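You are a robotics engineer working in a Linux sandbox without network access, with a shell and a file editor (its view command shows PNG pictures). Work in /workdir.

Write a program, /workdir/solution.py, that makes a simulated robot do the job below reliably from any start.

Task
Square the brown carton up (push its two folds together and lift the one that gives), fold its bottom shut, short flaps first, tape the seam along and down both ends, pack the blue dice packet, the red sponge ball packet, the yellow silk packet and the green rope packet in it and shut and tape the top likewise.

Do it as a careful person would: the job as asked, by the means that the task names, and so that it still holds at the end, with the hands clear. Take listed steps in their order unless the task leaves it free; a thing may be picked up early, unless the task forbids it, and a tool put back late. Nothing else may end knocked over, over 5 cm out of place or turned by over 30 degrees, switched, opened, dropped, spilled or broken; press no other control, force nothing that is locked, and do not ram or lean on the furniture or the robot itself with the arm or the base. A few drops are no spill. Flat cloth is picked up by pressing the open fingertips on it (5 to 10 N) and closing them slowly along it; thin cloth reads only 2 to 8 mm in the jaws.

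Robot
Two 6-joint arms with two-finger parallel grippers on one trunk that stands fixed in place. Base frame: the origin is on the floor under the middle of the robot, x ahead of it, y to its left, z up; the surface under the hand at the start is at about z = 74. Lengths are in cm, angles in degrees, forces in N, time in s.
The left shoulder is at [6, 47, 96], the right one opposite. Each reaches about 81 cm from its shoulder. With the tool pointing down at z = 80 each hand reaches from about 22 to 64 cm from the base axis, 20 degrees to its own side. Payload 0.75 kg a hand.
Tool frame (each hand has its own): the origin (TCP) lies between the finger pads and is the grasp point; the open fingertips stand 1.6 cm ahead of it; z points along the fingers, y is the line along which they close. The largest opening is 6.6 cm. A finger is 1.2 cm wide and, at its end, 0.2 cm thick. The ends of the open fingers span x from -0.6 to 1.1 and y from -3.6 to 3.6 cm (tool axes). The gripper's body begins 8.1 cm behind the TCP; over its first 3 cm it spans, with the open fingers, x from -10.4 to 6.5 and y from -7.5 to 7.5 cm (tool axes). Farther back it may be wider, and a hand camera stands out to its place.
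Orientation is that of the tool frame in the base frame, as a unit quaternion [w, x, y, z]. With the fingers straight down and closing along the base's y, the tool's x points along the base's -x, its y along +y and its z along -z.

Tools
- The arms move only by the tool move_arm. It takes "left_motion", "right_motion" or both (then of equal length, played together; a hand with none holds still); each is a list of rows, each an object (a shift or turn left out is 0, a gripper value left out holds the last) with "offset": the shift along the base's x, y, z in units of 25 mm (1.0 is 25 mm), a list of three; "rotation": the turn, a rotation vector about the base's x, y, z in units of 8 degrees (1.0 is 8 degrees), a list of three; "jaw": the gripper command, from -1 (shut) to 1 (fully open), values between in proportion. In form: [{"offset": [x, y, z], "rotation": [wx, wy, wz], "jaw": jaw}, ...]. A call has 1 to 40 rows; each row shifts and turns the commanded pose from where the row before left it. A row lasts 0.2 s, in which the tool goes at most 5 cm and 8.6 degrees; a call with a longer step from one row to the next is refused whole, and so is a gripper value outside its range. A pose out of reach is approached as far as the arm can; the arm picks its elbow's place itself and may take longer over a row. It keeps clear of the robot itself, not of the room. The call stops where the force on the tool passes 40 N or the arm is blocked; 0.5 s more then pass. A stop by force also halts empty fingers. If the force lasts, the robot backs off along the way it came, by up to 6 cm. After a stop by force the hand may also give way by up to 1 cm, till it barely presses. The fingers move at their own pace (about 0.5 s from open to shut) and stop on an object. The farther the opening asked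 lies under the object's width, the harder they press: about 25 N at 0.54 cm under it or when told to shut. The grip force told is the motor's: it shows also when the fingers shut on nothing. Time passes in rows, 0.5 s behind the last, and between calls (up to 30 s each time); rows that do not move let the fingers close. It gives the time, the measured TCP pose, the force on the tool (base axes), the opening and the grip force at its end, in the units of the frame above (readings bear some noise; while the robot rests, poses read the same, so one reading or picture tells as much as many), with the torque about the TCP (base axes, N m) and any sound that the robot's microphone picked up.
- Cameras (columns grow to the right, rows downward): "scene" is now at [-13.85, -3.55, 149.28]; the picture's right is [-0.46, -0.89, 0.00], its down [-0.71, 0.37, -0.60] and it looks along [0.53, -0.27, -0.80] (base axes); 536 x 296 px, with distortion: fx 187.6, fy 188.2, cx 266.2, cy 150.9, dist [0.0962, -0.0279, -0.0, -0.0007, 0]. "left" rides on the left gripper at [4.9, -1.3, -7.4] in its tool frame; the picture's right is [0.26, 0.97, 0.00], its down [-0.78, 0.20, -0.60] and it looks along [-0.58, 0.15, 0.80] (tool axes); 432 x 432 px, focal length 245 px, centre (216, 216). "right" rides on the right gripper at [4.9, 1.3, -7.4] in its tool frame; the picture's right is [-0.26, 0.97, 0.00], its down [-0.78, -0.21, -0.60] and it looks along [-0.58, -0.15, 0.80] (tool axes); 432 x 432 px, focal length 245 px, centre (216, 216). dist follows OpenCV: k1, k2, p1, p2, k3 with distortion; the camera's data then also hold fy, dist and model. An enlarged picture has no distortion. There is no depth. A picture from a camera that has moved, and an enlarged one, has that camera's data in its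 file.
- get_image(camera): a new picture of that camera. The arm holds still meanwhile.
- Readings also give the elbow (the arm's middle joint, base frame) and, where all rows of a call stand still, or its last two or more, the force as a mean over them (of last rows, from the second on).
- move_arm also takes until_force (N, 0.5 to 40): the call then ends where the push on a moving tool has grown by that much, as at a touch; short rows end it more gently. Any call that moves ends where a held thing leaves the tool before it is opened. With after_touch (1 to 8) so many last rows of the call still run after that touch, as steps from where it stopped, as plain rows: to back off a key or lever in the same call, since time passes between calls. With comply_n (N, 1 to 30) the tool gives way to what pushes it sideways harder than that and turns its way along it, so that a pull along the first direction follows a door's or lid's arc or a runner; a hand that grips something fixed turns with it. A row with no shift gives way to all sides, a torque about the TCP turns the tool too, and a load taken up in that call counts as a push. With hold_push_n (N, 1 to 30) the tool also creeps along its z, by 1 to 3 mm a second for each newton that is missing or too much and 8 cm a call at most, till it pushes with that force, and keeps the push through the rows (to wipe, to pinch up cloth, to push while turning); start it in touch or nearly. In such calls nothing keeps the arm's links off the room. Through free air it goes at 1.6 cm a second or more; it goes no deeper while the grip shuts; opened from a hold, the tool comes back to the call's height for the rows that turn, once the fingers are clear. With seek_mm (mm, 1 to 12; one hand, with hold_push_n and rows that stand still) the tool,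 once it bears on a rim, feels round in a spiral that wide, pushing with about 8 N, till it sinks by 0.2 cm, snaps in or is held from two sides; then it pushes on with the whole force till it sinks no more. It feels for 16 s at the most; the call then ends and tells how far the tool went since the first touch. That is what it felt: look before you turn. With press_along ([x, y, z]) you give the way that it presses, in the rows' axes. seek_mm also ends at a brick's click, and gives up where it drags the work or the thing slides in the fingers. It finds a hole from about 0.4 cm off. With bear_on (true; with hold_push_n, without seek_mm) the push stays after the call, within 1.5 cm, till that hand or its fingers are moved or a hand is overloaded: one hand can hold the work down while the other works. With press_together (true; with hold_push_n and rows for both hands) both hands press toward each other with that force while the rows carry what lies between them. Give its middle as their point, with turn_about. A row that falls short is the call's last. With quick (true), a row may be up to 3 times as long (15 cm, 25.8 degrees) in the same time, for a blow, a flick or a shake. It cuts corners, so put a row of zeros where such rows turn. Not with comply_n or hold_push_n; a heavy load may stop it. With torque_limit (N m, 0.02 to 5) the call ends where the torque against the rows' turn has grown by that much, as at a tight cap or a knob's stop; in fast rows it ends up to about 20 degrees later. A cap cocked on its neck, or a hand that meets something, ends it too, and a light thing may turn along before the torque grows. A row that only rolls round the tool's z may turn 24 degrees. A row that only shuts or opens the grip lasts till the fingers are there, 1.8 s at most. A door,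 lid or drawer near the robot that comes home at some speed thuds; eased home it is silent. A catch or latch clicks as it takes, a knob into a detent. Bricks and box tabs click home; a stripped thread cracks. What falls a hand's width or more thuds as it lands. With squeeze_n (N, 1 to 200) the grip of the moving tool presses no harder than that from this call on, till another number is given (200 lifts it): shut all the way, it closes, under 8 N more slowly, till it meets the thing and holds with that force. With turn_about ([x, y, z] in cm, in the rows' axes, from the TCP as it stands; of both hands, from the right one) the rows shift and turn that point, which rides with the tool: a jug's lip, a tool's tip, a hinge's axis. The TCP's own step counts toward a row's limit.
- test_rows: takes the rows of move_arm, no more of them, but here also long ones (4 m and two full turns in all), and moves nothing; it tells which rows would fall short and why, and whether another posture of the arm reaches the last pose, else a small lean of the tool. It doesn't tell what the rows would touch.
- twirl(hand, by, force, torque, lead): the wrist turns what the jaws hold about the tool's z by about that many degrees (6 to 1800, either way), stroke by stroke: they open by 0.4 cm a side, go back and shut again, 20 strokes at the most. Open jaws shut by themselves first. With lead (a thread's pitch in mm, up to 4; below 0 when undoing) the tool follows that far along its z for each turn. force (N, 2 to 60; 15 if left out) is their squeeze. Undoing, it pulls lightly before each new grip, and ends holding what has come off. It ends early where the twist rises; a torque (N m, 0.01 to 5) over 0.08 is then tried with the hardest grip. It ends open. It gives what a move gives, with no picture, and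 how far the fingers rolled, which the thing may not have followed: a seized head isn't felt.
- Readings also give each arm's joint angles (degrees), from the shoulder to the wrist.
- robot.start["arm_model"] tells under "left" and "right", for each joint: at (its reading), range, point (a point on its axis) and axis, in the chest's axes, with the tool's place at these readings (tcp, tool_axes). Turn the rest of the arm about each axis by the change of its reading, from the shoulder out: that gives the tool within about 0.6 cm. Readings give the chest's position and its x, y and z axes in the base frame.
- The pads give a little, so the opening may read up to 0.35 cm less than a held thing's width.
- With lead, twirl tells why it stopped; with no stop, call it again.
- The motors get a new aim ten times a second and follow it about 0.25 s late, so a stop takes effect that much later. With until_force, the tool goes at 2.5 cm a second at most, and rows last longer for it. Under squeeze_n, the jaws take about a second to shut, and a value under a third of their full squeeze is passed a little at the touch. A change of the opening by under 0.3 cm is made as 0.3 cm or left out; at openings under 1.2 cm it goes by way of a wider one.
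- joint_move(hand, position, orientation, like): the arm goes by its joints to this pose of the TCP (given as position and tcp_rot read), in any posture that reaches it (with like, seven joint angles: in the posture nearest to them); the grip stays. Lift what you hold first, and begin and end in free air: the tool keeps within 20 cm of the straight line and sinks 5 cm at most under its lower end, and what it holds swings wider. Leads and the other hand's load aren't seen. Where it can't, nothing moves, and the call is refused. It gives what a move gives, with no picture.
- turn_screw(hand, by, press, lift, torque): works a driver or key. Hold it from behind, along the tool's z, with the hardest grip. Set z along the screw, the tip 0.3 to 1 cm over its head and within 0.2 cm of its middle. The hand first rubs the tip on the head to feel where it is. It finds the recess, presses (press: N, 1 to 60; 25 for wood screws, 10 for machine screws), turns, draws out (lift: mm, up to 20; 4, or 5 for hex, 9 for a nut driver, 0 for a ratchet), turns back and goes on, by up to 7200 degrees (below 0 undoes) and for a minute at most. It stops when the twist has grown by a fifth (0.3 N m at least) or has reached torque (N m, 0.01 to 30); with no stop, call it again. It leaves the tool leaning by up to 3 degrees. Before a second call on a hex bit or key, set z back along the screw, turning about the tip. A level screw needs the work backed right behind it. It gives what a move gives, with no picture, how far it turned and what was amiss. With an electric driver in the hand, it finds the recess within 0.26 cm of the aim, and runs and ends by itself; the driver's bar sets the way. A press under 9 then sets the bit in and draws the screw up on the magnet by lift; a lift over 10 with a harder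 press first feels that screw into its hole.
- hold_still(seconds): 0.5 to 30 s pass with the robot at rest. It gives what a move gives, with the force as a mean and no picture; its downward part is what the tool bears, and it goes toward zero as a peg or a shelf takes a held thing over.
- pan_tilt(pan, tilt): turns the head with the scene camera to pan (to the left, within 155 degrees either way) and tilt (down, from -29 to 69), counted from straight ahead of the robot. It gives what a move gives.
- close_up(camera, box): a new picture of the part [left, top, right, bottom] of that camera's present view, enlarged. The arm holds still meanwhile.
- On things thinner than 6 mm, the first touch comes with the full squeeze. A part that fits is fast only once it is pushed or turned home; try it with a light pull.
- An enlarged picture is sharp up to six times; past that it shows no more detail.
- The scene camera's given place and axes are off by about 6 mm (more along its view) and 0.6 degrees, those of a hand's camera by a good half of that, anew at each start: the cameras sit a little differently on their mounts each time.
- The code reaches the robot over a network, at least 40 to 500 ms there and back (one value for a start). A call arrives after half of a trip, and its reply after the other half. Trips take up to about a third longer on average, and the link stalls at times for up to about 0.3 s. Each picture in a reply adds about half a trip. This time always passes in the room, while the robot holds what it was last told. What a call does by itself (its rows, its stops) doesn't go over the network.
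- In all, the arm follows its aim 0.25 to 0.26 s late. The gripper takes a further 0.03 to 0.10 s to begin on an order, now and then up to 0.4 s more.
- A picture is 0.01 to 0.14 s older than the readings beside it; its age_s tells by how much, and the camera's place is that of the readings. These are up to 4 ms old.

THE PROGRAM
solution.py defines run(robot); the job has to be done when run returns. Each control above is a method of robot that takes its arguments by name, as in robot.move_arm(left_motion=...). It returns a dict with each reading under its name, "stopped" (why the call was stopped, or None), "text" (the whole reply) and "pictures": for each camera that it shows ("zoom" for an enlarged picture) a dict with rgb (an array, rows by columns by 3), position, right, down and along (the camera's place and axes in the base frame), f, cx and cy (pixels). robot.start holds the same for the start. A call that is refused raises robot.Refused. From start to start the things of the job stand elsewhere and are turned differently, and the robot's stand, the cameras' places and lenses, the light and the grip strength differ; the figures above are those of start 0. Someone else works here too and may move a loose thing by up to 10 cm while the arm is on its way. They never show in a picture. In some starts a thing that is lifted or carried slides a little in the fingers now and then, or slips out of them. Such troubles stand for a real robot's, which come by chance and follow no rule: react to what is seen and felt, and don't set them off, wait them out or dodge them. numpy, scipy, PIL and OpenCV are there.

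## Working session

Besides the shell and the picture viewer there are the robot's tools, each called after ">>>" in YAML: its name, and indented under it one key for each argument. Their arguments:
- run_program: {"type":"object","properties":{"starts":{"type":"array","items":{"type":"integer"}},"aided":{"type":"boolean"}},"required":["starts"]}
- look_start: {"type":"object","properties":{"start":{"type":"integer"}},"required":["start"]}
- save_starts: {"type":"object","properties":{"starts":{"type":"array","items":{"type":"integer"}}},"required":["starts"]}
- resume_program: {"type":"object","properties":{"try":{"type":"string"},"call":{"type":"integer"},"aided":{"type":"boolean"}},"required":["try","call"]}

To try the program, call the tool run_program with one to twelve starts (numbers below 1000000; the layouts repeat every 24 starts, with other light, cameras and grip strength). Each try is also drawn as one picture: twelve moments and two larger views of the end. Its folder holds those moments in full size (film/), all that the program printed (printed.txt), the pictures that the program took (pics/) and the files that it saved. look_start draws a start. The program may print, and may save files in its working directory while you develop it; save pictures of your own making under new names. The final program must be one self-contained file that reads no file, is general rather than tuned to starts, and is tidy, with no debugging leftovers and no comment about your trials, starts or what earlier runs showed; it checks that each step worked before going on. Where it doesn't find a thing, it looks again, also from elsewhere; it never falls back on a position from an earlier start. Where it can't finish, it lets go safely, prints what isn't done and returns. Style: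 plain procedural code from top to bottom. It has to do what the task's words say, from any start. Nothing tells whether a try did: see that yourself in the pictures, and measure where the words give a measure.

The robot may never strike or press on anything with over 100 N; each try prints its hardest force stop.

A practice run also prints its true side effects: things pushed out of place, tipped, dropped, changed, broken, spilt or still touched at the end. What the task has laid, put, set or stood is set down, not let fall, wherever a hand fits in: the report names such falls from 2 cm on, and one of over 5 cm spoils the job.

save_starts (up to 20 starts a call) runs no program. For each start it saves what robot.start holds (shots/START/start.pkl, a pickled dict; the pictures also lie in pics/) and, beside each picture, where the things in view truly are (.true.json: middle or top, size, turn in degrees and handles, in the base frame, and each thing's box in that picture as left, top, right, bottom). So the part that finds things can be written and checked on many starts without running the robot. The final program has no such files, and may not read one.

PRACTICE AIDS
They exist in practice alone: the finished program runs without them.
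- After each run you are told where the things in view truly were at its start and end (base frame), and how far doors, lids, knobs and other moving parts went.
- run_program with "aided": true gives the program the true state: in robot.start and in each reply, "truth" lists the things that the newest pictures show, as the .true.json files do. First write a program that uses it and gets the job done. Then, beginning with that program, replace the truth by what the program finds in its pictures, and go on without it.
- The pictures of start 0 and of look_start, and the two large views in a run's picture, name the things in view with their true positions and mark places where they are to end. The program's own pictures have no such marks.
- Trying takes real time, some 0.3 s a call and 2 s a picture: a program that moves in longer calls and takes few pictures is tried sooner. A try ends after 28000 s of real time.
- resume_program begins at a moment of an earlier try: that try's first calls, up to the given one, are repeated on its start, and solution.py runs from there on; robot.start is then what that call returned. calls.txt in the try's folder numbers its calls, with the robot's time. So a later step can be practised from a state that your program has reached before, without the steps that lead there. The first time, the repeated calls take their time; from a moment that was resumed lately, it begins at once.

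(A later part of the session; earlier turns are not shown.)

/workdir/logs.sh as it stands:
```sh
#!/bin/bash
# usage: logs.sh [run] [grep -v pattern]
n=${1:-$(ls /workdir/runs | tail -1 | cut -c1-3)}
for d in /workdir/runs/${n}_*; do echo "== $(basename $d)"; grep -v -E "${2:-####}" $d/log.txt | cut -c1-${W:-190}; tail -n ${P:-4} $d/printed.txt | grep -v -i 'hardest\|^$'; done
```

```bash
cd /workdir; cat src/80_pack.py src/90_run.py dev/hooks.py dev/drv.py dev/off.py dev/tl.py mk.sh
```

```text
# ---------------------------------------------------------------- packing

# The corner of the box that each packet goes to, along and across it. The two low ones share an end.
CORNERS = {'yellow': (1, 1), 'blue': (1, -1), 'red': (-1, 1), 'green': (-1, -1)}
BOX_FLOOR = TABLE + 0.75


def handover_place():
    """The spot beside the tray where the left hand sets packets down for the right one, and their heading there."""
    def cost(p):
        yaw = bearing(p - shoulder('left'))
        faults = [1.5 - clearance(S['tray'], p, yaw, (5.5, 4)), S['edge'] + 7 - p[0],
                  strain('left', p, tilted(heading(yaw), 30)) / 3, strain('right', p, tilted(heading(yaw), 8)) + 1]
        return np.maximum(faults, 0).sum() - 0.05 * p[1]

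    p = min((vec(x, y, TABLE + 2.5) for x in range(30, 46) for y in range(-22, 1)), key=cost)
    return level(p, TABLE), bearing(p - shoulder('left'))


def grip_height(name):
    """How far above a packet's middle the jaws take it."""
    height = PACKETS[name][2]
    return max(height - 0.9, 2.1) - height / 2


def floor_at(place):
    return TRAY_FLOOR if clearance([place], *S['tray place'], (10.5, 13.5)) < 0 else TABLE


def packet_near(h, name, place, yaw):
    """A packet as a hand's camera sees it near a place, or None."""
    cam = hand_view(h)
    place, yaw, _ = match(cam, packet_model(name), place, 4, yaw + np.arange(-30, 31, 6), 0.2)
    place, yaw, score = match(cam, packet_model(name), place, 1, yaw + np.arange(-5, 5.1, 1), 0.1)
    return (place, yaw) if score > 0.45 else None


def holds(h, name):
    return abs(gap(h) - PACKETS[name][1]) < 0.9


def pick(h, name, found, grip):
    """Looks at a packet from close by, takes it in the pose that grip gives and lifts it. True if it is held."""
    def back(k, aside=0.0):
        p, R = grip(*found)
        return p - R[:, 2] * k + R[:, 0] * aside, R, min(6.6, PACKETS[name][1] + 1.9)

    travel(**{h: [(level(back(8)[0], 97),) + back(8)[1:], back(8, 2.5)]}, still=1)
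    seen = packet_near(h, name, *found)
    if seen is None or norm(seen[0] - found[0]) > 2.5:
        return False
    found = seen
    follow(**{h: [back(k) for k in (6.5, 5.5, 4.5)]}, gain=0.8, step=1.2, still=1)
    seen = packet_near(h, name, *found)
    if seen is None or abs((seen[0] - found[0]) @ back(0)[1][:, 1]) > 0.8 or norm(seen[0] - found[0]) > 1.8:
        return False
    follow(**{h: [back(k) for k in (3, 1.2, 0)]}, gain=0.8, step=1.2, still=1, lagging=True)
    DBG('down', at=found[0], half=14)
    jaws(h, 0, 4)
    if not holds(h, name):
        jaws(h, 6.6)
    shift(**{h: Z * 3}, step=1)
    shift(**{h: Z * 7}, step=2)
    return holds(h, name)


def set_down(h, name, goal, height):
    """Lowers a held packet from a height onto its place and lets go."""
    follow(**{h: [raised(goal, z) for z in (height, height - 1.5, 3, 1.5)]}, gain=0.8, step=1.2, still=1)
    shift(**{h: Z * (goal[0] - pose(h)[0])[2]}, step=0.4, until_force=14)
    DBG('set', at=goal[0], half=20)
    jaws(h, PACKETS[name][1] + 1.1)
    shift(**{h: -goal[1][:, 2] * 4}, step=1)


def fetch(name, found):
    """Brings a packet to the handover spot with the left hand."""
    spot, spot_yaw = S['handover']

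    def taking(option, place, yaw):
        tilt, twist, lean, back = option
        yaw = wrap(yaw, 180, bearing(place - shoulder('left')))
        side = np.sign(wrap(bearing(place - shoulder('left')) - yaw))
        d = heading(yaw + side * twist)
        return place + Z * grip_height(name) - heading(yaw) * back, rot(d, side * lean) @ tilted(d, tilt)

    def leaving(option):
        height = PACKETS[name][2] / 2 + grip_height(name)
        return spot + Z * height - heading(spot_yaw) * option[3], tilted(heading(spot_yaw), option[0])

    options = [(tilt, 0, 0, 0) for tilt in range(20, 41, 4)] + [(40 + 6 * k, 15 * k, 12 * k, 2 * min(1, 2 * k)) for k in np.linspace(0.1, 1, 10)]
    option = easiest('left', options, lambda o: [taking(o, *found), leaving(o)])
    DBG('fetch', option)
    held = pick('left', name, found, lambda *packet: taking(option, *packet))
    if held:
        travel(left=raised(leaving(option), 9), step=3, turn=6)
        if holds('left', name):
            set_down('left', name, leaving(option), 7)
    park('left')
    return held


def put_in(name, found):
    """Takes a packet with the right hand and sets it down in its corner of the box."""
    rim, u, w = box_axes()
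    (along, across), (length, width, height) = CORNERS[name], PACKETS[name]
    goal = (level(rim + u * along * 3.8 + w * across * 3, BOX_FLOOR + height / 2 + grip_height(name) + 0.6),
            rot(u, across * 14) @ tilted(-along * u, -8))

    def taking(turn, place, yaw):
        d = heading(wrap(yaw, 180, turn))
        return place + Z * grip_height(name) + d * (6.15 - length / 2), tilted(d, -8)

    turn = easiest('right', (found[1], found[1] + 180), lambda t: [taking(t, *found)])
    if pick('right', name, found, lambda *packet: taking(turn, *packet)):
        shift(right=Z * (99 - aim('right')[0][2]), step=2)
        travel(right=raised(goal, 21), step=3, turn=6)
        if holds('right', name):
            set_down('right', name, goal, 11)
            shift(right=Z * 16, step=2)
            S['packed'].add(name)
    park('right')


def room_by_box(p, R):
    """How far a hand's body stays clear of the open box and its flaps."""
    body = p + block((-10.4, -2, 6.5), (-7.5, 0, 7.5), (-8.1, -11)) @ R.T
    low = np.vstack([body[body[:, 2] < RIM_UPRIGHT + 8.5], p + R @ vec(0, 5, 0), p - R @ vec(0, 5, 0)])
    return clearance(low, S['box']['rim'], S['box']['yaw'], (11.5, 12))


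def look_for_packet(name, place):
    """Finds a packet near a place, or else anywhere on the table."""
    found = find_packet(name, place, 11, floor_at(place)) or insist(
        f'the {name} packet', find_packet, name, vec(44, -5, 0), (26, 38), TABLE)
    if floor_at(found[0]) != floor_at(place):
        found = find_packet(name, found[0], 3, floor_at(found[0])) or found
    return found


def pack():
    for name in sorted(PACKETS, key=lambda n: norm(S['packets'][n][0] - shoulder('left'))):
        place = S['packets'][name][0]
        for _ in range(8):
            if name in S['packed']:
                break
            place, yaw = look_for_packet(name, place)
            straight = place, tilted(heading(yaw), 0)
            if floor_at(place) == TABLE and strain('right', *straight) < -0.3 and room_by_box(*straight) > -1:
                put_in(name, (place, yaw))
            elif fetch(name, (place, yaw)):
                place = S['handover'][0]
        if name not in S['packed']:
            raise Trouble(f'I cannot get the {name} packet into the box')


# ---------------------------------------------------------------- the job

def begin(robot):
    S.update(robot=robot, reply=robot.start, lens=np.zeros(6), offsets={h: np.zeros(6) for h in HANDS}, busy=set(),
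             crept=set())
    S['aim'] = {h: reading(h) for h in HANDS}
    park(*HANDS)
    call('pan_tilt', pan=-15, tilt=48)
    S['scene'] = call('get_image', camera='scene')['pictures']['scene']


# ================================================================ DEV
import re, pickle, builtins, time, sys, glob, traceback
np.set_printoptions(precision=1, suppress=True, linewidth=200)
_log = open('log.txt', 'w')
D = {'n': 0, 'T': {}, 'pics': []}
def log(*a):
    builtins.print(f"[{D['n']}]", *a, file=_log, flush=True)
def _truth(r):
    for t in r.get('truth') or []: D['T'][t['name']] = t
def call(name, **args):
    r = getattr(S['robot'], name)(**args)
    D['n'] += 1
    if 'left_position' in r: S['reply'] = r
    _truth(r)
    if name in ('close_up', 'get_image'):
        f = sys._getframe(1); st = []
        while f and len(st) < 5: st.append(f.f_code.co_name); f = f.f_back
        pic = list(r['pictures'].values())[0]
        rec = dict(n=D['n'], by=st, tag=D.get('tag'), stage=D.get('stage'), cam=args['camera'], pic={k: v for k, v in pic.items()}, T={k: dict(v) for k, v in D['T'].items()},
                   seen=[t['name'] for t in r.get('truth') or []], reply={k: v for k, v in S['reply'].items() if k not in ('pictures', 'truth', 'arm_model')},
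                   S={k: v for k, v in S.items() if k not in ('robot', 'reply', 'scene', 'back', 'sights', 'heard')})
        pickle.dump(rec, open(f"p{D['n']:04d}.pkl", 'wb'))
    elif 'text' in r:
        extra = [l for l in r['text'].split('\n') if l and not l.startswith(('time_s', 'left_', 'right_', 'chest', 'head', 'left joints', 'right joints', 'stops so far', 'stopped in'))]
        ex = ' / '.join(extra)
        if r.get('stopped') and 'until_force' not in args: log('  STOP', re.sub(r'the force on the tool passed its limit|\(the readings.*', '', str(r['stopped']))[11:90], sys._getframe(2).f_code.co_name, sys._getframe(3).f_code.co_name)
        ex = re.sub(r'hand out of reach, approached as far as the arm can: |\(1 is at the shoulder\)', '', ex)
        if ex and ('short by' in ex or 'heard' in ex or D.get('verbose')): log('  >>', ex[:160])
    return r
def show(tag='', hands=HANDS):
    r = S['reply']; s = f"{tag} t={r['time_s']}"
    for h in hands:
        p, R = pose(h); cp, cR = aim(h)
        s += f" | {h[0]} p{p} e{p-cp} a{norm(rotvec(R@cR.T)):.1f} F{vec(*r[h+'_wrist_force'])} g{gap(h)}"
    log(s)
def ck(name):
    pickle.dump(({k: v for k, v in S.items() if k not in ('robot', 'reply')}, dict({k: D[k] for k in ('n', 'T')}, where=[S['reply'][h + '_position'] for h in HANDS], time=S['reply']['time_s'])), open(f'ck_{name}.pkl', 'wb'))
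    log(f'#### ck {name} t={S["reply"]["time_s"]}')
def resume(robot, run, name):
    s, d = pickle.load(open(glob.glob(f'/workdir/runs/{run:03d}_*/ck_{name}.pkl')[0], 'rb'))
    S.update(dict(crept=set())); S.update(s); D.update(d); S['robot'] = robot; S['reply'] = robot.start; _truth(robot.start)
def ang():
    o = [''.join(w[0] for w in n.split()[2:]) + f"={t['now']:.0f}" for n, t in sorted(D['T'].items()) if 'now' in t]
    c = D['T'].get('brown carton')
    log('     A', ' '.join(o), *([c['centre'], c['yaw'], c['tilt']] if c else []))
def tr(*names):
    for n, t in D['T'].items():
        if any(k in n for k in names): log('     T', n.replace('brown carton', 'bc'), t.get('centre', t.get('top')), *[f'{k}={t[k]}' for k in ('yaw', 'tilt', 'now') if k in t])
_call0 = call
def call(name, **args):
    old = {k: vec(*t['centre']) for k, t in D['T'].items() if 'centre' in t}
    r = _call0(name, **args)
    for t in r.get('truth') or []:
        n = t['name']
        if n in old and n in D.get('seen', ()) and ('packet' in n or n in ('brown carton', 'red tape gun', 'stock tray', 'carton leaflet')):
            d = norm(vec(*t['centre']) - old[n]); near = min(norm(pose(h)[0] - old[n]) for h in HANDS)
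            held = n == 'brown carton' or gap('right') < 5 or gap('left') < 5
            if d > 1.0 and (not held or n in ('stock tray', 'carton leaflet')): log('  MOVED', n, old[n], t['centre'], f'hand {near:.0f}', [f.name for f in traceback.extract_stack()[-5:-1]])
    D['seen'] = [t['name'] for t in r.get('truth') or []]
    return r
def traced(name, after=None):
    f = globals()[name]
    def g(*a, **k):
        r = f(*a, **k)
        if after: after(r, *a, **k)
        else: log(name, r if r is not None else '')
        return r
    globals()[name] = g
def _cmp(name, r, t, period, fix=None):
    if r is None: log(name, 'NOT FOUND'); return
    if t is None: log(name, r[0], f'{r[1]:.0f}'); return
    c = vec(*t['centre']) + (fix(t) if fix else 0)
    log(name, r[0], f'{r[1]:.0f}', 'err', (r[0] - c)[:2], f"{wrap(r[1] - t['yaw'], period):.0f}")
traced('find_flat', lambda r: _cmp('flat', r, D['T'].get('brown carton'), 360, lambda t: heading(t['yaw']) * 7.5))
traced('find_gun', lambda r: _cmp('gun', r, D['T'].get('red tape gun'), 360))
traced('find_packet', lambda r, n, *a: _cmp(n, r, ([t for k, t in D['T'].items() if k.startswith(n) and 'packet' in k] or [None])[0], 180))
traced('fit_errors', lambda r, v: log('cal', r[0], f'{r[1]:.2f}'))
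traced('touch_down', lambda r, h, *a: log('touch', h, r, f'tip z {min((pose(h)[0] + FINGERS[[0,1,2,3,8,9,10,11]] * vec(1, gap(h) / 6.6 + .03, 1) @ pose(h)[1].T)[:, 2]):.2f}'))
def stage(name):
    D['stage'] = name; ck(name)

def DBG(tag, *a, half=22, at=None):
    if not D.get('dbg'): return
    show(f'{tag} {[np.round(x,1).tolist() if not isinstance(x,dict) else x for x in a] if a else ""}')
    if D['dbg'] > 1:
        c = D['T'].get('brown carton'); P = at if at is not None else D.get('at', vec(40, -18, 82))
        look_at(P, half)
    ang()

def autoresume(robot):
    best = None
    for f in glob.glob('/workdir/runs/*/ck_*.pkl'):
        d, name = f.rsplit('/', 1); name = name[3:-4]
        if int(d.split('/')[-1][:3]) < 55: continue
        l = [l for l in open(d + '/log.txt') if f'#### ck {name} t=' in l]
        if not l: continue
        dt = abs(float(l[-1].split(' t=')[1]) - robot.start['time_s'])
        if dt > 8: continue
        s, dd = pickle.load(open(f, 'rb'))
        e = sum(norm(vec(*w) - robot.start[h + '_position']) for h, w in zip(HANDS, dd.get('where', [s['aim'][h][0] for h in HANDS]))) + 0.1 * dt
        if best is None or e < best[0]: best = (e, s, dd, d, name)
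    e, s, dd, d, name = best
    S.update(crept=set()); S.update(s); D.update(dd); S['robot'] = robot; S['reply'] = robot.start; _truth(robot.start); log(d[14:], name, f'{e:.2f}')
    return name

def true_box():
    T = D['T']; a = vec(*T['brown carton']['centre']); c = T['brown carton']; b = S['box']
    P = {n[13:]: t for n, t in T.items() if n.startswith('brown carton ') and n in D['seen']}
    yaw = wrap(c['yaw'], 180, b['yaw']); u = heading(yaw); w = np.cross(Z, u)
    bw = [t['now'] for n, t in P.items() if n == 'back wall'] + [180 - t['now'] for n, t in P.items() if n in ('left wall', 'right wall')]
    back = [vec(*P['back wall']['centre'])] if 'back wall' in P else [vec(*t['pivot']) for n, t in P.items() if n.startswith('back') and 'flap' in n and not b.get('lying')]
    skew = b.get('skew', 0)
    if back:
        m = (a + back[0]) / 2; d = back[0] - a
        skew = -wrap(bearing(d) - yaw - 90, 180) if not b.get('lying') else np.degrees(np.arctan2(d @ u, d[2]))
    else: m = a + w * 7.65 * np.sign((b['rim'] - a) @ w)
    flaps = b['flaps'].copy()
    if not b.get('lying'):
        for n, t in P.items():
            d = vec(*t.get('centre', m)) - m
            if 'flap' in n and ('bottom' in n) == (b['rim'][2] > 88):
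                k = (0 if d @ u > 0 else 1) if n.split()[0] in ('left', 'right') else (2 if d @ w > 0 else 3)
                flaps[k] = t['now']
    return dict(rim=level(m, b['rim'][2]), yaw=yaw, skew=skew, flaps=flaps, wall=180 - bw[0] if bw else 90, tilt=c['tilt'], z=m[2])
def _see_truth():
    b = S['box']; look_at(level(b['rim'], b['rim'][2] - 3), 22); t = true_box()
    log('box', t['rim'], f"{t['yaw']:.0f}", t['flaps'], f"skew {t['skew']:.0f} tilt {t['tilt']} z {t['z']:.1f}")
    b.update(rim=t['rim'], yaw=t['yaw'], flaps=t['flaps'], skew=t['skew'])
if 'see_box' not in globals(): see_box = _see_truth
_call1 = call
def call(name, **args):
    r = _call1(name, **args)
    if name == 'move_arm' and D.get('dbg') == 3 and not D['stage'].startswith('tape') and min(pose(h)[0][2] for h in HANDS) < D.get('zmax', 97) and not any(f.name in ('come_down','travel','touch_down') for f in traceback.extract_stack()[-6:]):
        look_at(D.get('at', vec(40, -18, 82)), D.get('half', 22))
        s = ''
        for h in HANDS:
            if h + '_motion' in args:
                p, R = pose(h); s += f" {h[0]}{p + R @ TIPS} F{np.round(vec(*S['reply'][h + '_wrist_force'])).astype(int)}"
        T = D['T']; o = [''.join(w[0] for w in n.split()[2:]) + f"={t['now']:.0f}" for n, t in sorted(T.items()) if 'now' in t and n in D['seen'] and abs(t['now']) > 3 and n.split()[2:] not in (['back', 'wall'],)]
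        c = T.get('brown carton'); log(s, *o, c['centre'], c['yaw'], c['tilt'])
    return r

def true_gun():
    g = D['T']['red tape gun']; G = vec(*g['centre']); d = G - vec(*g['handles'][0]); y = -pose('right')[1][:, 1]
    n = unit(np.cross(d, y)); gx = rot(n, -np.degrees(np.arctan2(1.8, 9.3))) @ unit(d); gy = np.cross(n, gx)
    return G + 14.1 * gx - 5 * gy, np.column_stack([gx, gy, n])
def _gun_truth():
    p, R = pose('right'); look_at(p + R @ S['grip'][0] * 0.5, 19); c, G = true_gun()
    S['grip'] = R.T @ (c - p), R.T @ G; log('gun in hand', S['grip'][0], 'gx', S['grip'][1][:, 0].round(2).tolist(), 'model', gun_in_hand(45)[0], gun_in_hand(45)[1][:, 0].round(2).tolist())
if 'measure_gun' not in globals(): measure_gun = _gun_truth
def DBG_ROLL(place, lean, lag):
    if not D.get('dbg'): return
    rim, u, w = box_axes(); B = np.column_stack([u, w, Z]); p, R = pose('right')
    s = ''
    if D['dbg'] > 2:
        look_at(level(rim, rim[2] + 2), 20); c = D['T']['brown carton']; s = f"true {(true_gun()[0] - rim) @ B} box {c['centre']} {c['yaw']} {c['tilt']}"
    log(f"  roll {(place - rim) @ B} {lean} est {(p + R @ S['grip'][0] - rim) @ B} lag {lag @ B} F {np.round(force('right') @ B).astype(int)}", s)

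traced('packet_near', lambda r, h, n, *a: _cmp(h + ' sees ' + n, r, ([t for k, t in D['T'].items() if k.startswith(n) and 'packet' in k] or [None])[0], 180))

def DBG_FLIP(point, goals):
    if not D.get('dbg'): return
    rim, u, w = box_axes(); B = np.column_stack([u, w, Z])
    log('  flip', point, *[f"{h[0]} {(pose(h)[0] - g[0]) @ B} {rotvec(pose(h)[1] @ g[1].T) @ B} F{force(h) @ w:.0f}" for h, g in goals.items()])
def run(robot):
    if robot.start['time_s']>0: name=autoresume(robot); name=RENAME.get(name,name)
    else: begin(robot); name=STEPS[0]
    try:
        for k in range(STEPS.index(name),len(STEPS)):
            n=STEPS[k]
            if n!=name: stage(n)
            if n==STOP: return
            D['stage']=n; D['dbg']=DBGS.get(n,0); globals()['s_'+n]()
        stage('end')
    except Trouble as e: log('TROUBLE',e)
# offline helpers
import sys,glob,pickle,os,io
sys.path.insert(0,'/workdir/dev')
for _f in sorted(glob.glob('/workdir/src/*.py')): exec(compile(open(_f).read(),_f,'exec'))
np.set_printoptions(precision=2,suppress=True,linewidth=200)
from PIL import Image
def recs(d,**flt):
    out=[]
    for f in sorted(glob.glob(f'/workdir/runs/{d}/p[0-9]*.pkl')):
        r=pickle.load(open(f,'rb')); r['dir']=f.split('/')[-2]
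        if all((v in r[k] if k=='by' else r.get(k)==v) for k,v in flt.items()): out.append(r)
    return out
def use(r):
    S.update(r['S']); S['reply']=r['reply']
    return camera(r['pic'],S['lens']) if r['cam']=='scene' else r['pic']
def tile(ims,cols,out='/workdir/view/a.png',scale=1):
    h=max(i.shape[0] for i in ims); w=max(i.shape[1] for i in ims); rows=-(-len(ims)//cols)
    M=np.zeros((rows*h,cols*w,3),np.uint8)
    for k,i in enumerate(ims):
        if i.ndim==2: i=np.repeat(i[...,None],3,2)
        M[k//cols*h:k//cols*h+i.shape[0],k%cols*w:k%cols*w+i.shape[1]]=np.clip(i,0,255)
    if scale!=1: M=cv2.resize(M,None,fx=scale,fy=scale,interpolation=cv2.INTER_AREA if scale<1 else cv2.INTER_CUBIC)
    Image.fromarray(M).save(out)
def line(im,cam,P,col=(0,255,0),closed=False,k=1):
    uv=project(cam,np.array(P))*k+(k-1)/2
    cv2.polylines(im,[np.round(uv*16).astype(np.int32)],closed,col,1,cv2.LINE_AA,4)
def text(im,s,col=(255,255,0),at=(3,12)):
    cv2.putText(im,str(s),at,cv2.FONT_HERSHEY_SIMPLEX,.42,col,1,cv2.LINE_AA)

def offcal(R):
    global look_at
    keep=look_at; views=[]
    for r in R:
        h=r['tag'] if r['tag'] in HANDS else None
        if 'sight' in r['by']: h=min(HANDS,key=lambda h:abs(r['reply'][h+'_position'][2]-89))
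        if h:
            cam=use(r); look_at=lambda *a:cam; views.append(sight(h))
    look_at=keep
    return fit_errors(views)
import sys
exec(open('/workdir/dev/off.py').read())
# usage: tl.py run first last cols [scale]
R=[r for r in recs(sys.argv[1]) if int(sys.argv[2])<=r['n']<=int(sys.argv[3])]
ims=[]
for r in R:
    im=r['pic']['rgb'].copy(); text(im,f"{r['dir']} {r['n']} {r['by'][1] if len(r['by'])>1 else ''} {r['by'][2] if len(r['by'])>2 else ''}"); ims.append(im)
tile(ims,int(sys.argv[4]),scale=float(sys.argv[5]) if len(sys.argv)>5 else 1)
print(len(ims), ims[0].shape)
#!/bin/bash
cd /workdir; cat src/*.py dev/hooks.py "$@" > solution.py; python3 -m py_compile solution.py && echo built
```

```bash
cd /workdir; ls runs | tail -14; W=230 ./logs.sh 086 NONE | head -120
```

```text
073_start21
074_start21
075_start21
076_start21
077_start21
078_start4
079_start4
080_start4
081_start4
082_start4
083_start4
084_start4
085_start4
086_start4
== 086_start4
[904] 085_start4 gun2 0.11
[906] gun [ 46.4 -50.8  76.9] 16 err [1.2 0.5] -1
[916] #### ck tape2 t=1574.4
[917] box [ 38.4 -14.9  84.3] -17 [92.4 92.2 90.5 90.5] skew -0 tilt 90 z 79.2
[919] gun in hand [16.1  2.8 12.4] gx [0.72, -0.03, 0.7] model [14.4  3.2 13.4] [0.71, 0.0, 0.71]
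[921] gun in hand [16.2  2.5 12.5] gx [0.71, -0.03, 0.7] model [14.4  3.2 13.4] [0.71, 0.0, 0.71]
[927]   roll [12.6 -0.  -5.3] 8 est [13.3 -0.3 -6.8] lag [0.  0.5 1.3] F [13  9 -4] true [13.2 -0.2 -6.8] box [36.2, -22.3, 79.2] 163.0 90
[929]   roll [12.6 -0.  -5.3] 8 est [12.6 -0.3 -6. ] lag [-0.5  0.7  1.7] F [17 12 -6] true [12.5 -0.3 -5.9] box [36.2, -22.3, 79.2] 163.0 90
[931]   roll [12.6 -0.  -5.3] 8 est [12.5 -0.7 -5.4] lag [-1.1  1.   1.8] F [18 11 -6] true [12.3 -0.6 -5.3] box [36.2, -22.3, 79.2] 163.0 90
[933]   roll [12.6 -0.  -5.3] 8 est [12.2 -0.7 -5.1] lag [-1.8  1.4  1.7] F [18 10 -7] true [12.6 -0.6 -5.1] box [36.2, -22.3, 79.2] 163.0 90
[933] wall  t=1594.2 | l p[ 35.  -14.1  86.5] e[ 0.2 -1.   2.8] a3.5 F[-1.4  0.6 17.7] g6.55 | r p[ 50.8 -15.7  99.4] e[ 2.  -1.2 -1.7] a3.4 F[20.7  4.6 -6.6] g2.08
[934]      A bbf=90 btf=90 bw=90 fbf=90 ftf=90 lbf=90 ltf=92 lw=90 rbf=90 rtf=92 rw=90 [36.2, -22.3, 79.2] 163.0 90
[936]   roll [12.6 -0.  -4. ] 8 est [12.2 -0.8 -4.4] lag [-2.2  1.9  1.9] F [ 11   2 -13] true [12.4 -0.8 -4.3] box [36.2, -22.3, 79.2] 163.0 90
[937]   >> heard: rip
[938]   roll [12.6 -0.  -2.6] 8 est [12.1 -0.4 -2.8] lag [-2.5  2.2  2. ] F [ 10   1 -13] true [12.6 -0.5 -2.7] box [36.2, -22.3, 79.2] 163.0 90
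[939]   >> heard: rip
[940]   roll [12.6 -0.  -1.2] 8 est [12.  -0.2 -1.4] lag [-2.7  2.3  2.2] F [ 10   3 -12] true [12.5 -0.3 -1.4] box [36.2, -22.3, 79.2] 163.0 90
[941]   >> heard: rip
[942]   roll [12.2 -0.   0. ] 10 est [11.1  0.7  0.7] lag [-2.4  1.8  1.7] F [ 7  1 -4] true [11.4  0.4  1.1] box [36.2, -22.3, 79.2] 163.0 90
[944]   roll [12.  0.  1.] 12 est [9.5 1.2 1.3] lag [-1.5  1.1  1.6] F [ 8  6 -2] true [9.4 0.8 1.5] box [36.2, -22.3, 79.2] 163.0 90
[946]   roll [11.2 -0.   1.7] 14 est [8.9 0.9 1.3] lag [-0.1  0.6  1.8] F [13 13 -1] true [9.  0.1 1.5] box [36.2, -22.3, 79.2] 163.0 90
[948]   roll [10.2 -0.   1.7] 15 est [9.  0.5 1.5] lag [0.6 0.3 1.9] F [12 13 -2] true [ 9.3 -0.2  1.6] box [36.2, -22.3, 79.2] 163.0 90
[948] rim  t=1606.8 | l p[ 35.  -14.1  86.5] e[ 0.2 -1.   2.8] a3.6 F[-1.5  0.7 17.6] g6.55 | r p[ 47.3 -13.5 106. ] e[ 0.5  0.9 -2.1] a4.8 F[15.8  9.  -2. ] g2.04
[949]      A bbf=90 btf=90 bw=90 fbf=90 ftf=90 lbf=90 ltf=92 lw=90 rbf=90 rtf=92 rw=90 [36.2, -22.3, 79.2] 163.0 90
[951]   roll [4.8 0.  0. ] 15 est [6.7 0.2 1.2] lag [0. 0. 0.] F [ 9 11  3] true [ 6.8 -0.4  1.5] box [36.2, -22.3, 79.2] 163.0 90
[953]   roll [4.8 0.  0. ] 15 est [5.  0.2 1.2] lag [0. 0. 0.] F [ 9 10  4] true [ 5.  -0.5  1.5] box [36.2, -22.3, 79.2] 163.0 90
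[961] aside  t=1625.4 | l p[ 40.5 -10.2  86.6] e[ 0.4 -0.6  1.7] a1.6 F[-4.6  6.6 15.9] g0.0 | r p[ 42.3 -12.7 105.8] e[ 0.7  0.5 -2.3] a2.5 F[4.3 2.9 0.8] g2.04
[962]      A bbf=90 btf=90 bw=90 fbf=90 ftf=90 lbf=90 ltf=91 lw=90 rbf=90 rtf=91 rw=90 [36.2, -22.3, 79.2] 163.0 90
[964]   roll [-10.8  -0.    0. ] 15 est [1.7 0.3 1.2] lag [0. 0. 0.] F [8 9 4] true [ 1.7 -0.4  1.4] box [36.2, -22.3, 79.2] 163.0 90
[965]   >> heard: snap
[966]   roll [-10.8  -0.    0. ] 15 est [-1.8  0.1  1.2] lag [0. 0. 0.] F [ 6 10  5] true [-1.8 -0.5  1.4] box [36.2, -22.3, 79.2] 163.0 90
[968]   roll [-10.8  -0.    0. ] 15 est [-5.3 -0.   1.2] lag [0. 0. 0.] F [ 5 10  5] true [-5.1 -0.4  1.4] box [36.2, -22.3, 79.2] 163.0 90
[970]   roll [-10.8  -0.    0. ] 15 est [-8.8  0.   1.1] lag [0. 0. 0.] F [ 3 10  5] true [-8.9 -0.4  1.4] box [36.2, -22.3, 79.2] 163.0 90
[972]   roll [-10.8  -0.    0. ] 15 est [-11.3   0.1   1. ] lag [0. 0. 0.] F [ 2  9 -2] true [-11.6  -0.8   1. ] box [36.2, -22.3, 79.2] 163.0 90
[972] near  t=1635.8 | l p[ 40.6 -10.2  86.6] e[ 0.4 -0.6  1.8] a1.7 F[-3.6  3.3 15.2] g0.0 | r p[ 26.9  -8.1 105.6] e[ 0.7  0.7 -2.5] a2.4 F[ 4.9  8.2 -1.8] g2.04
[973]      A bbf=90 btf=90 bw=90 fbf=90 ftf=90 lbf=90 ltf=91 lw=90 rbf=90 rtf=91 rw=90 [36.2, -22.3, 79.2] 163.0 90
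[975]   roll [-12.2  -0.    1.5] 18 est [-12.5  -0.5   0.4] lag [0.2 0.1 3.1] F [ 3 12 -4] true [-12.6  -1.    0.7] box [36.2, -22.3, 79.2] 163.0 90
[977]   roll [-13.2  -0.    1.4] 24 est [-13.3  -0.1   1.3] lag [0.3 0.2 3.2] F [ 2  3 -2] true [-13.5  -0.5   1.6] box [36.2, -22.3, 79.2] 163.0 90
[979]   roll [-13.7   0.    1. ] 32 est [-13.8   0.2   1.5] lag [0.4 0.1 2.9] F [1 0 1] true [-13.8  -0.1   1.7] box [36.2, -22.3, 79.2] 163.0 90
[981]   roll [-13.9   0.    0.3] 41 est [-13.9  -0.2   0.3] lag [0.4 0.2 2.8] F [ 2 -1 -1] true [-14.3  -0.6   0.5] box [36.2, -22.3, 79.2] 163.0 90
[983]   roll [-13.9   0.   -0.5] 50 est [-13.8   0.1  -0.7] lag [0.4 0.1 3. ] F [0 0 1] true [-14.   -0.3  -0.4] box [36.2, -22.3, 79.2] 163.0 90
[985]   roll [-13.    0.   -1.2] 55 est [-12.7  -0.2  -1.3] lag [-0.   0.3  3. ] F [1 0 2] true [-13.   -0.7  -1.1] box [36.2, -22.3, 79.2] 163.0 90
[987]   roll [-13.    0.   -1.7] 57 est [-12.1  -0.1  -1.9] lag [-0.1  0.3  3.1] F [0 1 1] true [-12.6  -0.3  -2. ] box [36.2, -22.3, 79.2] 163.0 90
[989]   roll [-13.    0.   -2.3] 58 est [-11.5   0.   -2.3] lag [0.  0.3 3.1] F [-2  0  1] true [-12.7  -0.   -3. ] box [36.2, -22.3, 79.2] 163.0 90
[989] over  t=1653.7 | l p[ 40.6 -10.3  86.6] e[ 0.5 -0.7  1.7] a1.8 F[-1.1  0.9 13.5] g0.0 | r p[14.1 -4.4 96. ] e[-0.1  0.3 -2.5] a2.9 F[-2.   0.7  1.4] g2.03
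[990]      A bbf=90 btf=90 bw=90 fbf=90 ftf=90 lbf=90 ltf=91 lw=90 rbf=90 rtf=90 rw=90 [36.2, -22.3, 79.2] 163.0 90
[992]   roll [-13.    0.   -3.2] 58 est [-11.4   0.1  -3.1] lag [0.2 0.2 3.1] F [-3  0  2] true [-12.6  -0.2  -3.9] box [36.2, -22.3, 79.2] 163.0 90
[994]   roll [-13.    0.   -4.1] 58 est [-11.3   0.1  -4. ] lag [0.2 0.2 3. ] F [-3  0  2] true [-12.7  -0.3  -4.9] box [36.2, -22.3, 79.2] 163.0 90
[996]   roll [-13.   0.  -5.] 58 est [-11.2   0.1  -5.1] lag [0.2 0.1 3.1] F [-4  0  0] true [-12.7  -0.3  -6.1] box [36.2, -22.3, 79.2] 163.0 90
[998]   roll [-13.   0.  -6.] 58 est [-11.2  -0.   -6. ] lag [0.2 0.2 3. ] F [-4  0  1] true [-12.8  -0.5  -7.1] box [36.2, -22.3, 79.2] 163.0 90
[998] down  t=1660.4 | l p[ 40.7 -10.3  86.6] e[ 0.5 -0.7  1.7] a1.8 F[-1.2  2.2 14.1] g0.0 | r p[14.4 -4.6 92.3] e[-0.   0.4 -2.4] a2.9 F[-3.3  1.4  1.1] g2.03
[999]      A bbf=90 btf=90 bw=90 fbf=90 ftf=90 lbf=90 ltf=91 lw=90 rbf=90 rtf=90 rw=90 [36.2, -22.3, 79.2] 163.0 90
[1001] snap  t=1666.7 | l p[ 40.7 -10.3  86.6] e[ 0.5 -0.7  1.7] a1.8 F[-0.1  1.  13.9] g0.0 | r p[  9.5 -11.2  97.7] e[ 0.2  0.5 -3. ] a2.7 F[-3.4 11.4 -9.2] g2.03
[1002]      A bbf=90 btf=90 bw=90 fbf=90 ftf=90 lbf=90 ltf=91 lw=90 rbf=90 rtf=90 rw=90 [36.2, -22.3, 79.2] 163.0 90
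[1007] taped  t=1679.7 | l p[ 27.5  49.6 103.9] e[ 0.5 -0.4 -0.1] a0.7 F[8.5 0.7 2.5] g6.59 | r p[  7.2 -19.1 105.8] e[ 0.3  0.3 -2.9] a2.1 F[-3.   4.9 -5.7] g2.03
[1008]      A bbf=90 btf=90 bw=90 fbf=90 ftf=90 lbf=90 ltf=90 lw=90 rbf=90 rtf=90 rw=90 [36.2, -22.3, 79.2] 163.0 90
[1008] #### ck back2 t=1679.7
[1014] laid  t=1705.3 | l p[ 27.3  49.7 103.8] e[ 0.3 -0.3 -0.2] a0.9 F[2.8 0.1 0.1] g6.59 | r p[ 41.4 -54.2  76.2] e[-0.1 -0.2  0. ] a0.5 F[ 0.4 -0.3  6.2] g1.94
[1014]      A bbf=90 btf=90 bw=90 fbf=90 ftf=90 lbf=90 ltf=90 lw=90 rbf=90 rtf=90 rw=90 [36.2, -22.3, 79.2] 163.0 90
[1020] box [ 38.4 -15.   84.3] -17 [89.7 89.7 90.5 90. ] skew -0 tilt 90 z 79.2
[1020] #### ck end t=1718.4
```

```bash
cd /workdir; W=200 ./logs.sh 080 NONE | sed -n '/ck gun/,/ck back/p' | head -100
```

```text
[339] #### ck gun t=587.7
[341] gun [ 45.7 -51.   76.9] 17 err [1.2 0.4] -1
[351] #### ck tape t=618.7
[352] box [ 40.3 -13.4  91.6] -15 [100.8  98.1  89.2  90.9] skew -0 tilt 90 z 86.6
[354] gun in hand [18.8  3.5  7.4] gx [0.89, 0.02, 0.46] model [14.4  3.2 13.4] [0.71, 0.0, 0.71]
[356] gun in hand [18.8  3.4  7. ] gx [0.89, 0.03, 0.45] model [14.4  3.2 13.4] [0.71, 0.0, 0.71]
[362]   roll [12.6 -0.  -5.3] 8 est [13.4  0.  -6.7] lag [-0.4  0.5  1.9] F [15 11 -4] true [13.4  0.1 -6.6] box [38.4, -20.8, 86.6] -15.0 90
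[364]   roll [12.6 -0.  -5.3] 8 est [12.5 -0.1 -5.8] lag [-0.7  0.6  2.2] F [17 11 -4] true [12.5 -0.1 -5.8] box [38.4, -20.8, 86.6] -15.0 90
[366]   roll [12.6 -0.  -5.3] 8 est [12.4 -0.5 -5.4] lag [-1.2  0.8  2.3] F [18 10 -5] true [12.5 -0.5 -5.3] box [38.4, -20.8, 86.6] -15.0 90
[368]   roll [12.6 -0.  -5.3] 8 est [11.8 -0.6 -5.3] lag [-1.7  1.2  2.3] F [19 10 -4] true [12.6 -0.5 -5.2] box [38.4, -20.8, 86.6] -15.0 90
[368] wall  t=638.3 | l p[ 35.4 -13.4  93.9] e[ 0.5 -0.7  2.6] a3.0 F[ 1.  -2.1 11.9] g6.58 | r p[ 52.1 -13.8 106.5] e[ 1.7 -1.1 -2.3] a2.7 F[21.1  5.2 -4. ] g1.97
[369]      A bbf=89 btf=9 bw=90 fbf=91 ftf=-3 lbf=98 ltf=0 lw=90 rbf=101 rtf=-0 rw=90 [38.4, -20.8, 86.6] -15.0 90
[370]   >> heard: rip
[371]   roll [12.6 -0.  -4. ] 8 est [11.7 -0.6 -4.6] lag [-1.9  1.6  2.6] F [  9   2 -12] true [12.3 -0.4 -4.5] box [38.4, -20.9, 86.6] -15.0 90
[372]   >> heard: rip
[373]   roll [12.6 -0.  -2.6] 8 est [11.6 -0.2 -2.8] lag [-2.1  1.7  2.7] F [  7   2 -11] true [12.5 -0.1 -2.7] box [38.4, -20.9, 86.6] -14.0 90
[374]   >> heard: rip
[375]   roll [12.6 -0.  -1.2] 8 est [11.6  0.1 -1.3] lag [-2.2  1.7  2.8] F [  8   3 -12] true [12.3  0.3 -1.3] box [38.3, -20.9, 86.6] -14.0 90
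[376]   >> heard: rip
[377]   roll [11.8 -0.   0. ] 10 est [10.5  0.8  1. ] lag [-1.9  1.2  2.2] F [13  7 -2] true [11.4  1.   1.1] box [38.3, -20.9, 86.6] -14.0 90
[379]   roll [11.6 -0.   1. ] 12 est [10.6  0.8  1. ] lag [-1.6  0.7  2.2] F [15 12  0] true [11.5  0.8  1.1] box [38.3, -20.9, 86.6] -14.0 90
[381]   roll [10.8  0.   1.7] 14 est [9.3 0.7 1.6] lag [-0.7  0.3  2.3] F [14 11 -2] true [10.1  0.9  1.7] box [38.3, -20.9, 86.6] -14.0 90
[383]   roll [9.8 0.  1.7] 15 est [9.  0.2 1.6] lag [-0.2  0.2  2.3] F [14 12  0] true [9.8 0.4 1.7] box [38.3, -20.9, 86.6] -14.0 90
[383] rim  t=651.3 | l p[ 35.2 -13.5  93.9] e[ 0.3 -0.8  2.6] a3.0 F[ 1.5 -1.1 11.7] g6.58 | r p[ 48.4 -12.3 113.3] e[ 0.9  0.2 -2.4] a3.1 F[16.4  7.6  0.2] g1.96
[384]      A bbf=89 btf=9 bw=90 fbf=91 ftf=-2 lbf=98 ltf=0 lw=90 rbf=101 rtf=-0 rw=90 [38.3, -20.9, 86.6] -14.0 90
[385]   >> heard: rip
[386]   roll [ 4.4 -0.   0. ] 15 est [6.5 0.1 1.5] lag [0. 0. 0.] F [11  9  3] true [7.1 0.4 1.7] box [38.3, -20.9, 86.6] -14.0 90
[387]   >> heard: rip
[388]   roll [ 4.4 -0.   0. ] 15 est [4.3 0.3 1.5] lag [0. 0. 0.] F [10  8  4] true [4.9 0.5 1.7] box [38.3, -20.9, 86.6] -14.0 90
[396] aside  t=669.8 | l p[41.8 -7.8 94. ] e[ 0.6 -0.5  2.2] a2.2 F[ 3.4 -3.1 11. ] g0.0 | r p[ 42.8 -11.2 113.2] e[ 0.7  0.1 -2.5] a0.8 F[6.6 2.3 1.7] g1.96
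[397]      A bbf=89 btf=3 bw=90 fbf=91 ftf=-0 lbf=98 ltf=0 lw=90 rbf=99 rtf=-0 rw=90 [38.3, -21.1, 86.6] -14.0 90
[398]   >> heard: rip
[399]   roll [-11.2  -0.    0. ] 15 est [1.2 0.1 1.4] lag [0. 0. 0.] F [9 8 5] true [1.9 0.3 1.6] box [38.3, -21.1, 86.6] -14.0 90
[400]   >> heard: rip
[401]   roll [-11.2  -0.    0. ] 15 est [-2.3  0.1  1.4] lag [0. 0. 0.] F [7 7 5] true [-1.7  0.5  1.6] box [38.3, -21.1, 86.6] -14.0 90
[402]   >> heard: rip
[403]   roll [-11.2  -0.    0. ] 15 est [-5.9  0.1  1.4] lag [0. 0. 0.] F [6 9 5] true [-5.3  0.5  1.6] box [38.3, -21.1, 86.6] -14.0 90
[404]   >> heard: rip
[405]   roll [-11.2  -0.    0. ] 15 est [-9.4  0.   1.3] lag [0. 0. 0.] F [6 8 4] true [-8.9  0.5  1.5] box [38.3, -21.2, 86.6] -14.0 90
[406]   >> heard: rip
[407]   roll [-11.2  -0.    0. ] 15 est [-11.2   0.1   1.3] lag [0. 0. 0.] F [5 9 5] true [-10.6   0.6   1.5] box [38.3, -21.2, 86.6] -14.0 90
[407] near  t=680.2 | l p[41.8 -7.8 94. ] e[ 0.7 -0.5  2.2] a2.1 F[ 1.5 -0.5 11.4] g0.0 | r p[ 27.4  -7.3 113. ] e[ 0.7  0.2 -2.7] a1.4 F[6.7 7.3 5.3] g1.96
[408]      A bbf=90 btf=3 bw=90 fbf=91 ftf=-0 lbf=98 ltf=0 lw=90 rbf=98 rtf=-0 rw=90 [38.3, -21.2, 86.6] -14.0 90
[410]   roll [-12.6   0.    1.5] 18 est [-13.7  -0.5   0.3] lag [-0.4  0.   3.4] F [ 2 11  0] true [-13.1   0.    0.6] box [38.3, -21.2, 86.6] -14.0 90
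[412]   roll [-13.6  -0.    1.4] 24 est [-14.2  -0.1   1. ] lag [-0.1  0.1  3.6] F [ 2  8 -3] true [-13.6   0.6   1.3] box [38.3, -21.2, 86.6] -14.0 90
[414]   roll [-14.1  -0.    1. ] 32 est [-14.3   0.1   1.5] lag [ 0.  -0.   3.3] F [1 0 0] true [-13.8   0.6   1.9] box [38.3, -21.2, 86.6] -14.0 90
[416]   roll [-14.3   0.    0.3] 41 est [-14.6  -0.1   0.4] lag [0.2 0.1 3.3] F [1 0 2] true [-14.2   0.7   0.9] box [38.3, -21.2, 86.6] -14.0 90
[418]   roll [-14.3   0.   -0.5] 50 est [-14.2  -0.1  -0.6] lag [0.2 0.1 3.3] F [ 0 -1  1] true [-14.1   0.7  -0.3] box [38.3, -21.2, 86.6] -14.0 90
[420]   roll [-13.4   0.   -1.2] 55 est [-13.3  -0.   -1.2] lag [-0.1  0.1  3.3] F [1 0 3] true [-13.2   0.7  -0.8] box [38.3, -21.2, 86.6] -14.0 90
[422]   roll [-13.4   0.   -1.7] 57 est [-12.8  -0.   -1.7] lag [-0.1  0.1  3.3] F [0 2 2] true [-12.8   0.8  -1.5] box [38.3, -21.2, 86.6] -14.0 90
[424]   roll [-13.4   0.   -2.3] 58 est [-12.6  -0.   -2.6] lag [0.1 0.1 3.5] F [-1  0  2] true [-12.9   0.9  -2.7] box [38.3, -21.2, 86.6] -14.0 90
[424] over  t=698.5 | l p[41.8 -7.8 94. ] e[ 0.7 -0.4  2.2] a2.2 F[ 0.6 -0.4 10.7] g0.0 | r p[ 14.4  -4.  102.8] e[-0.3 -0.  -2.9] a2.4 F[-1.4  0.5  1.5] g1.94
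[425]      A bbf=90 btf=3 bw=90 fbf=91 ftf=-0 lbf=98 ltf=0 lw=90 rbf=98 rtf=-0 rw=90 [38.3, -21.2, 86.6] -14.0 90
[427]   roll [-13.4   0.   -3.2] 58 est [-12.6   0.   -3.4] lag [0.4 0.1 3.6] F [-3  0  3] true [-12.9   1.   -3.5] box [38.3, -21.2, 86.6] -14.0 90
[428]   >> heard: rip
[429]   roll [-13.4   0.   -4.1] 58 est [-12.1   0.1  -4. ] lag [0.4 0.1 3.5] F [-1  0  3] true [-12.9   0.7  -4.6] box [38.3, -21.2, 86.6] -14.0 90
[431]   roll [-13.4   0.   -5. ] 58 est [-12.1   0.1  -5. ] lag [0.3 0.  3.5] F [-3  0  2] true [-12.9   0.8  -5.7] box [38.3, -21.2, 86.6] -14.0 90
[433]   roll [-13.4   0.   -6. ] 58 est [-12.1   0.1  -6.1] lag [ 0.2 -0.   3.6] F [-1  1  3] true [-12.9   0.6  -6.7] box [38.3, -21.2, 86.6] -14.0 90
[433] down  t=705.2 | l p[41.9 -7.7 94. ] e[ 0.7 -0.4  2.1] a2.2 F[-0.9 -0.1 10.6] g0.0 | r p[14.9 -4.  99.3] e[-0.2  0.1 -3. ] a2.4 F[-0.8  1.7  2.6] g1.94
[434]      A bbf=90 btf=3 bw=90 fbf=91 ftf=-0 lbf=98 ltf=0 lw=90 rbf=98 rtf=-0 rw=90 [38.3, -21.2, 86.6] -14.0 90
[436] snap  t=711.5 | l p[41.9 -7.7 94. ] e[ 0.7 -0.4  2.1] a2.2 F[-0.7  0.8 10.2] g0.0 | r p[ 10.3 -10.8 104.8] e[ 0.2  0.3 -3.4] a1.3 F[-2.4 10.7 -6.1] g1.94
[437]      A bbf=90 btf=3 bw=90 fbf=91 ftf=-0 lbf=98 ltf=0 lw=90 rbf=98 rtf=-0 rw=90 [38.3, -21.2, 86.6] -14.0 90
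[438]   >> heard: snap
[442] taped  t=724.2 | l p[ 27.8  49.7 104.8] e[ 0.8 -0.3  0.8] a1.5 F[8.5 1.2 3.4] g6.6 | r p[  8.4 -18.8 112.9] e[ 0.3  0.  -3.3] a0.8 F[-0.3  3.2 -6.8] g1.94
[443]      A bbf=90 btf=2 bw=90 fbf=91 ftf=-0 lbf=98 ltf=0 lw=90 rbf=98 rtf=-0 rw=90 [38.2, -21.3, 86.6] -14.0 90
[443] #### ck back t=724.2
```

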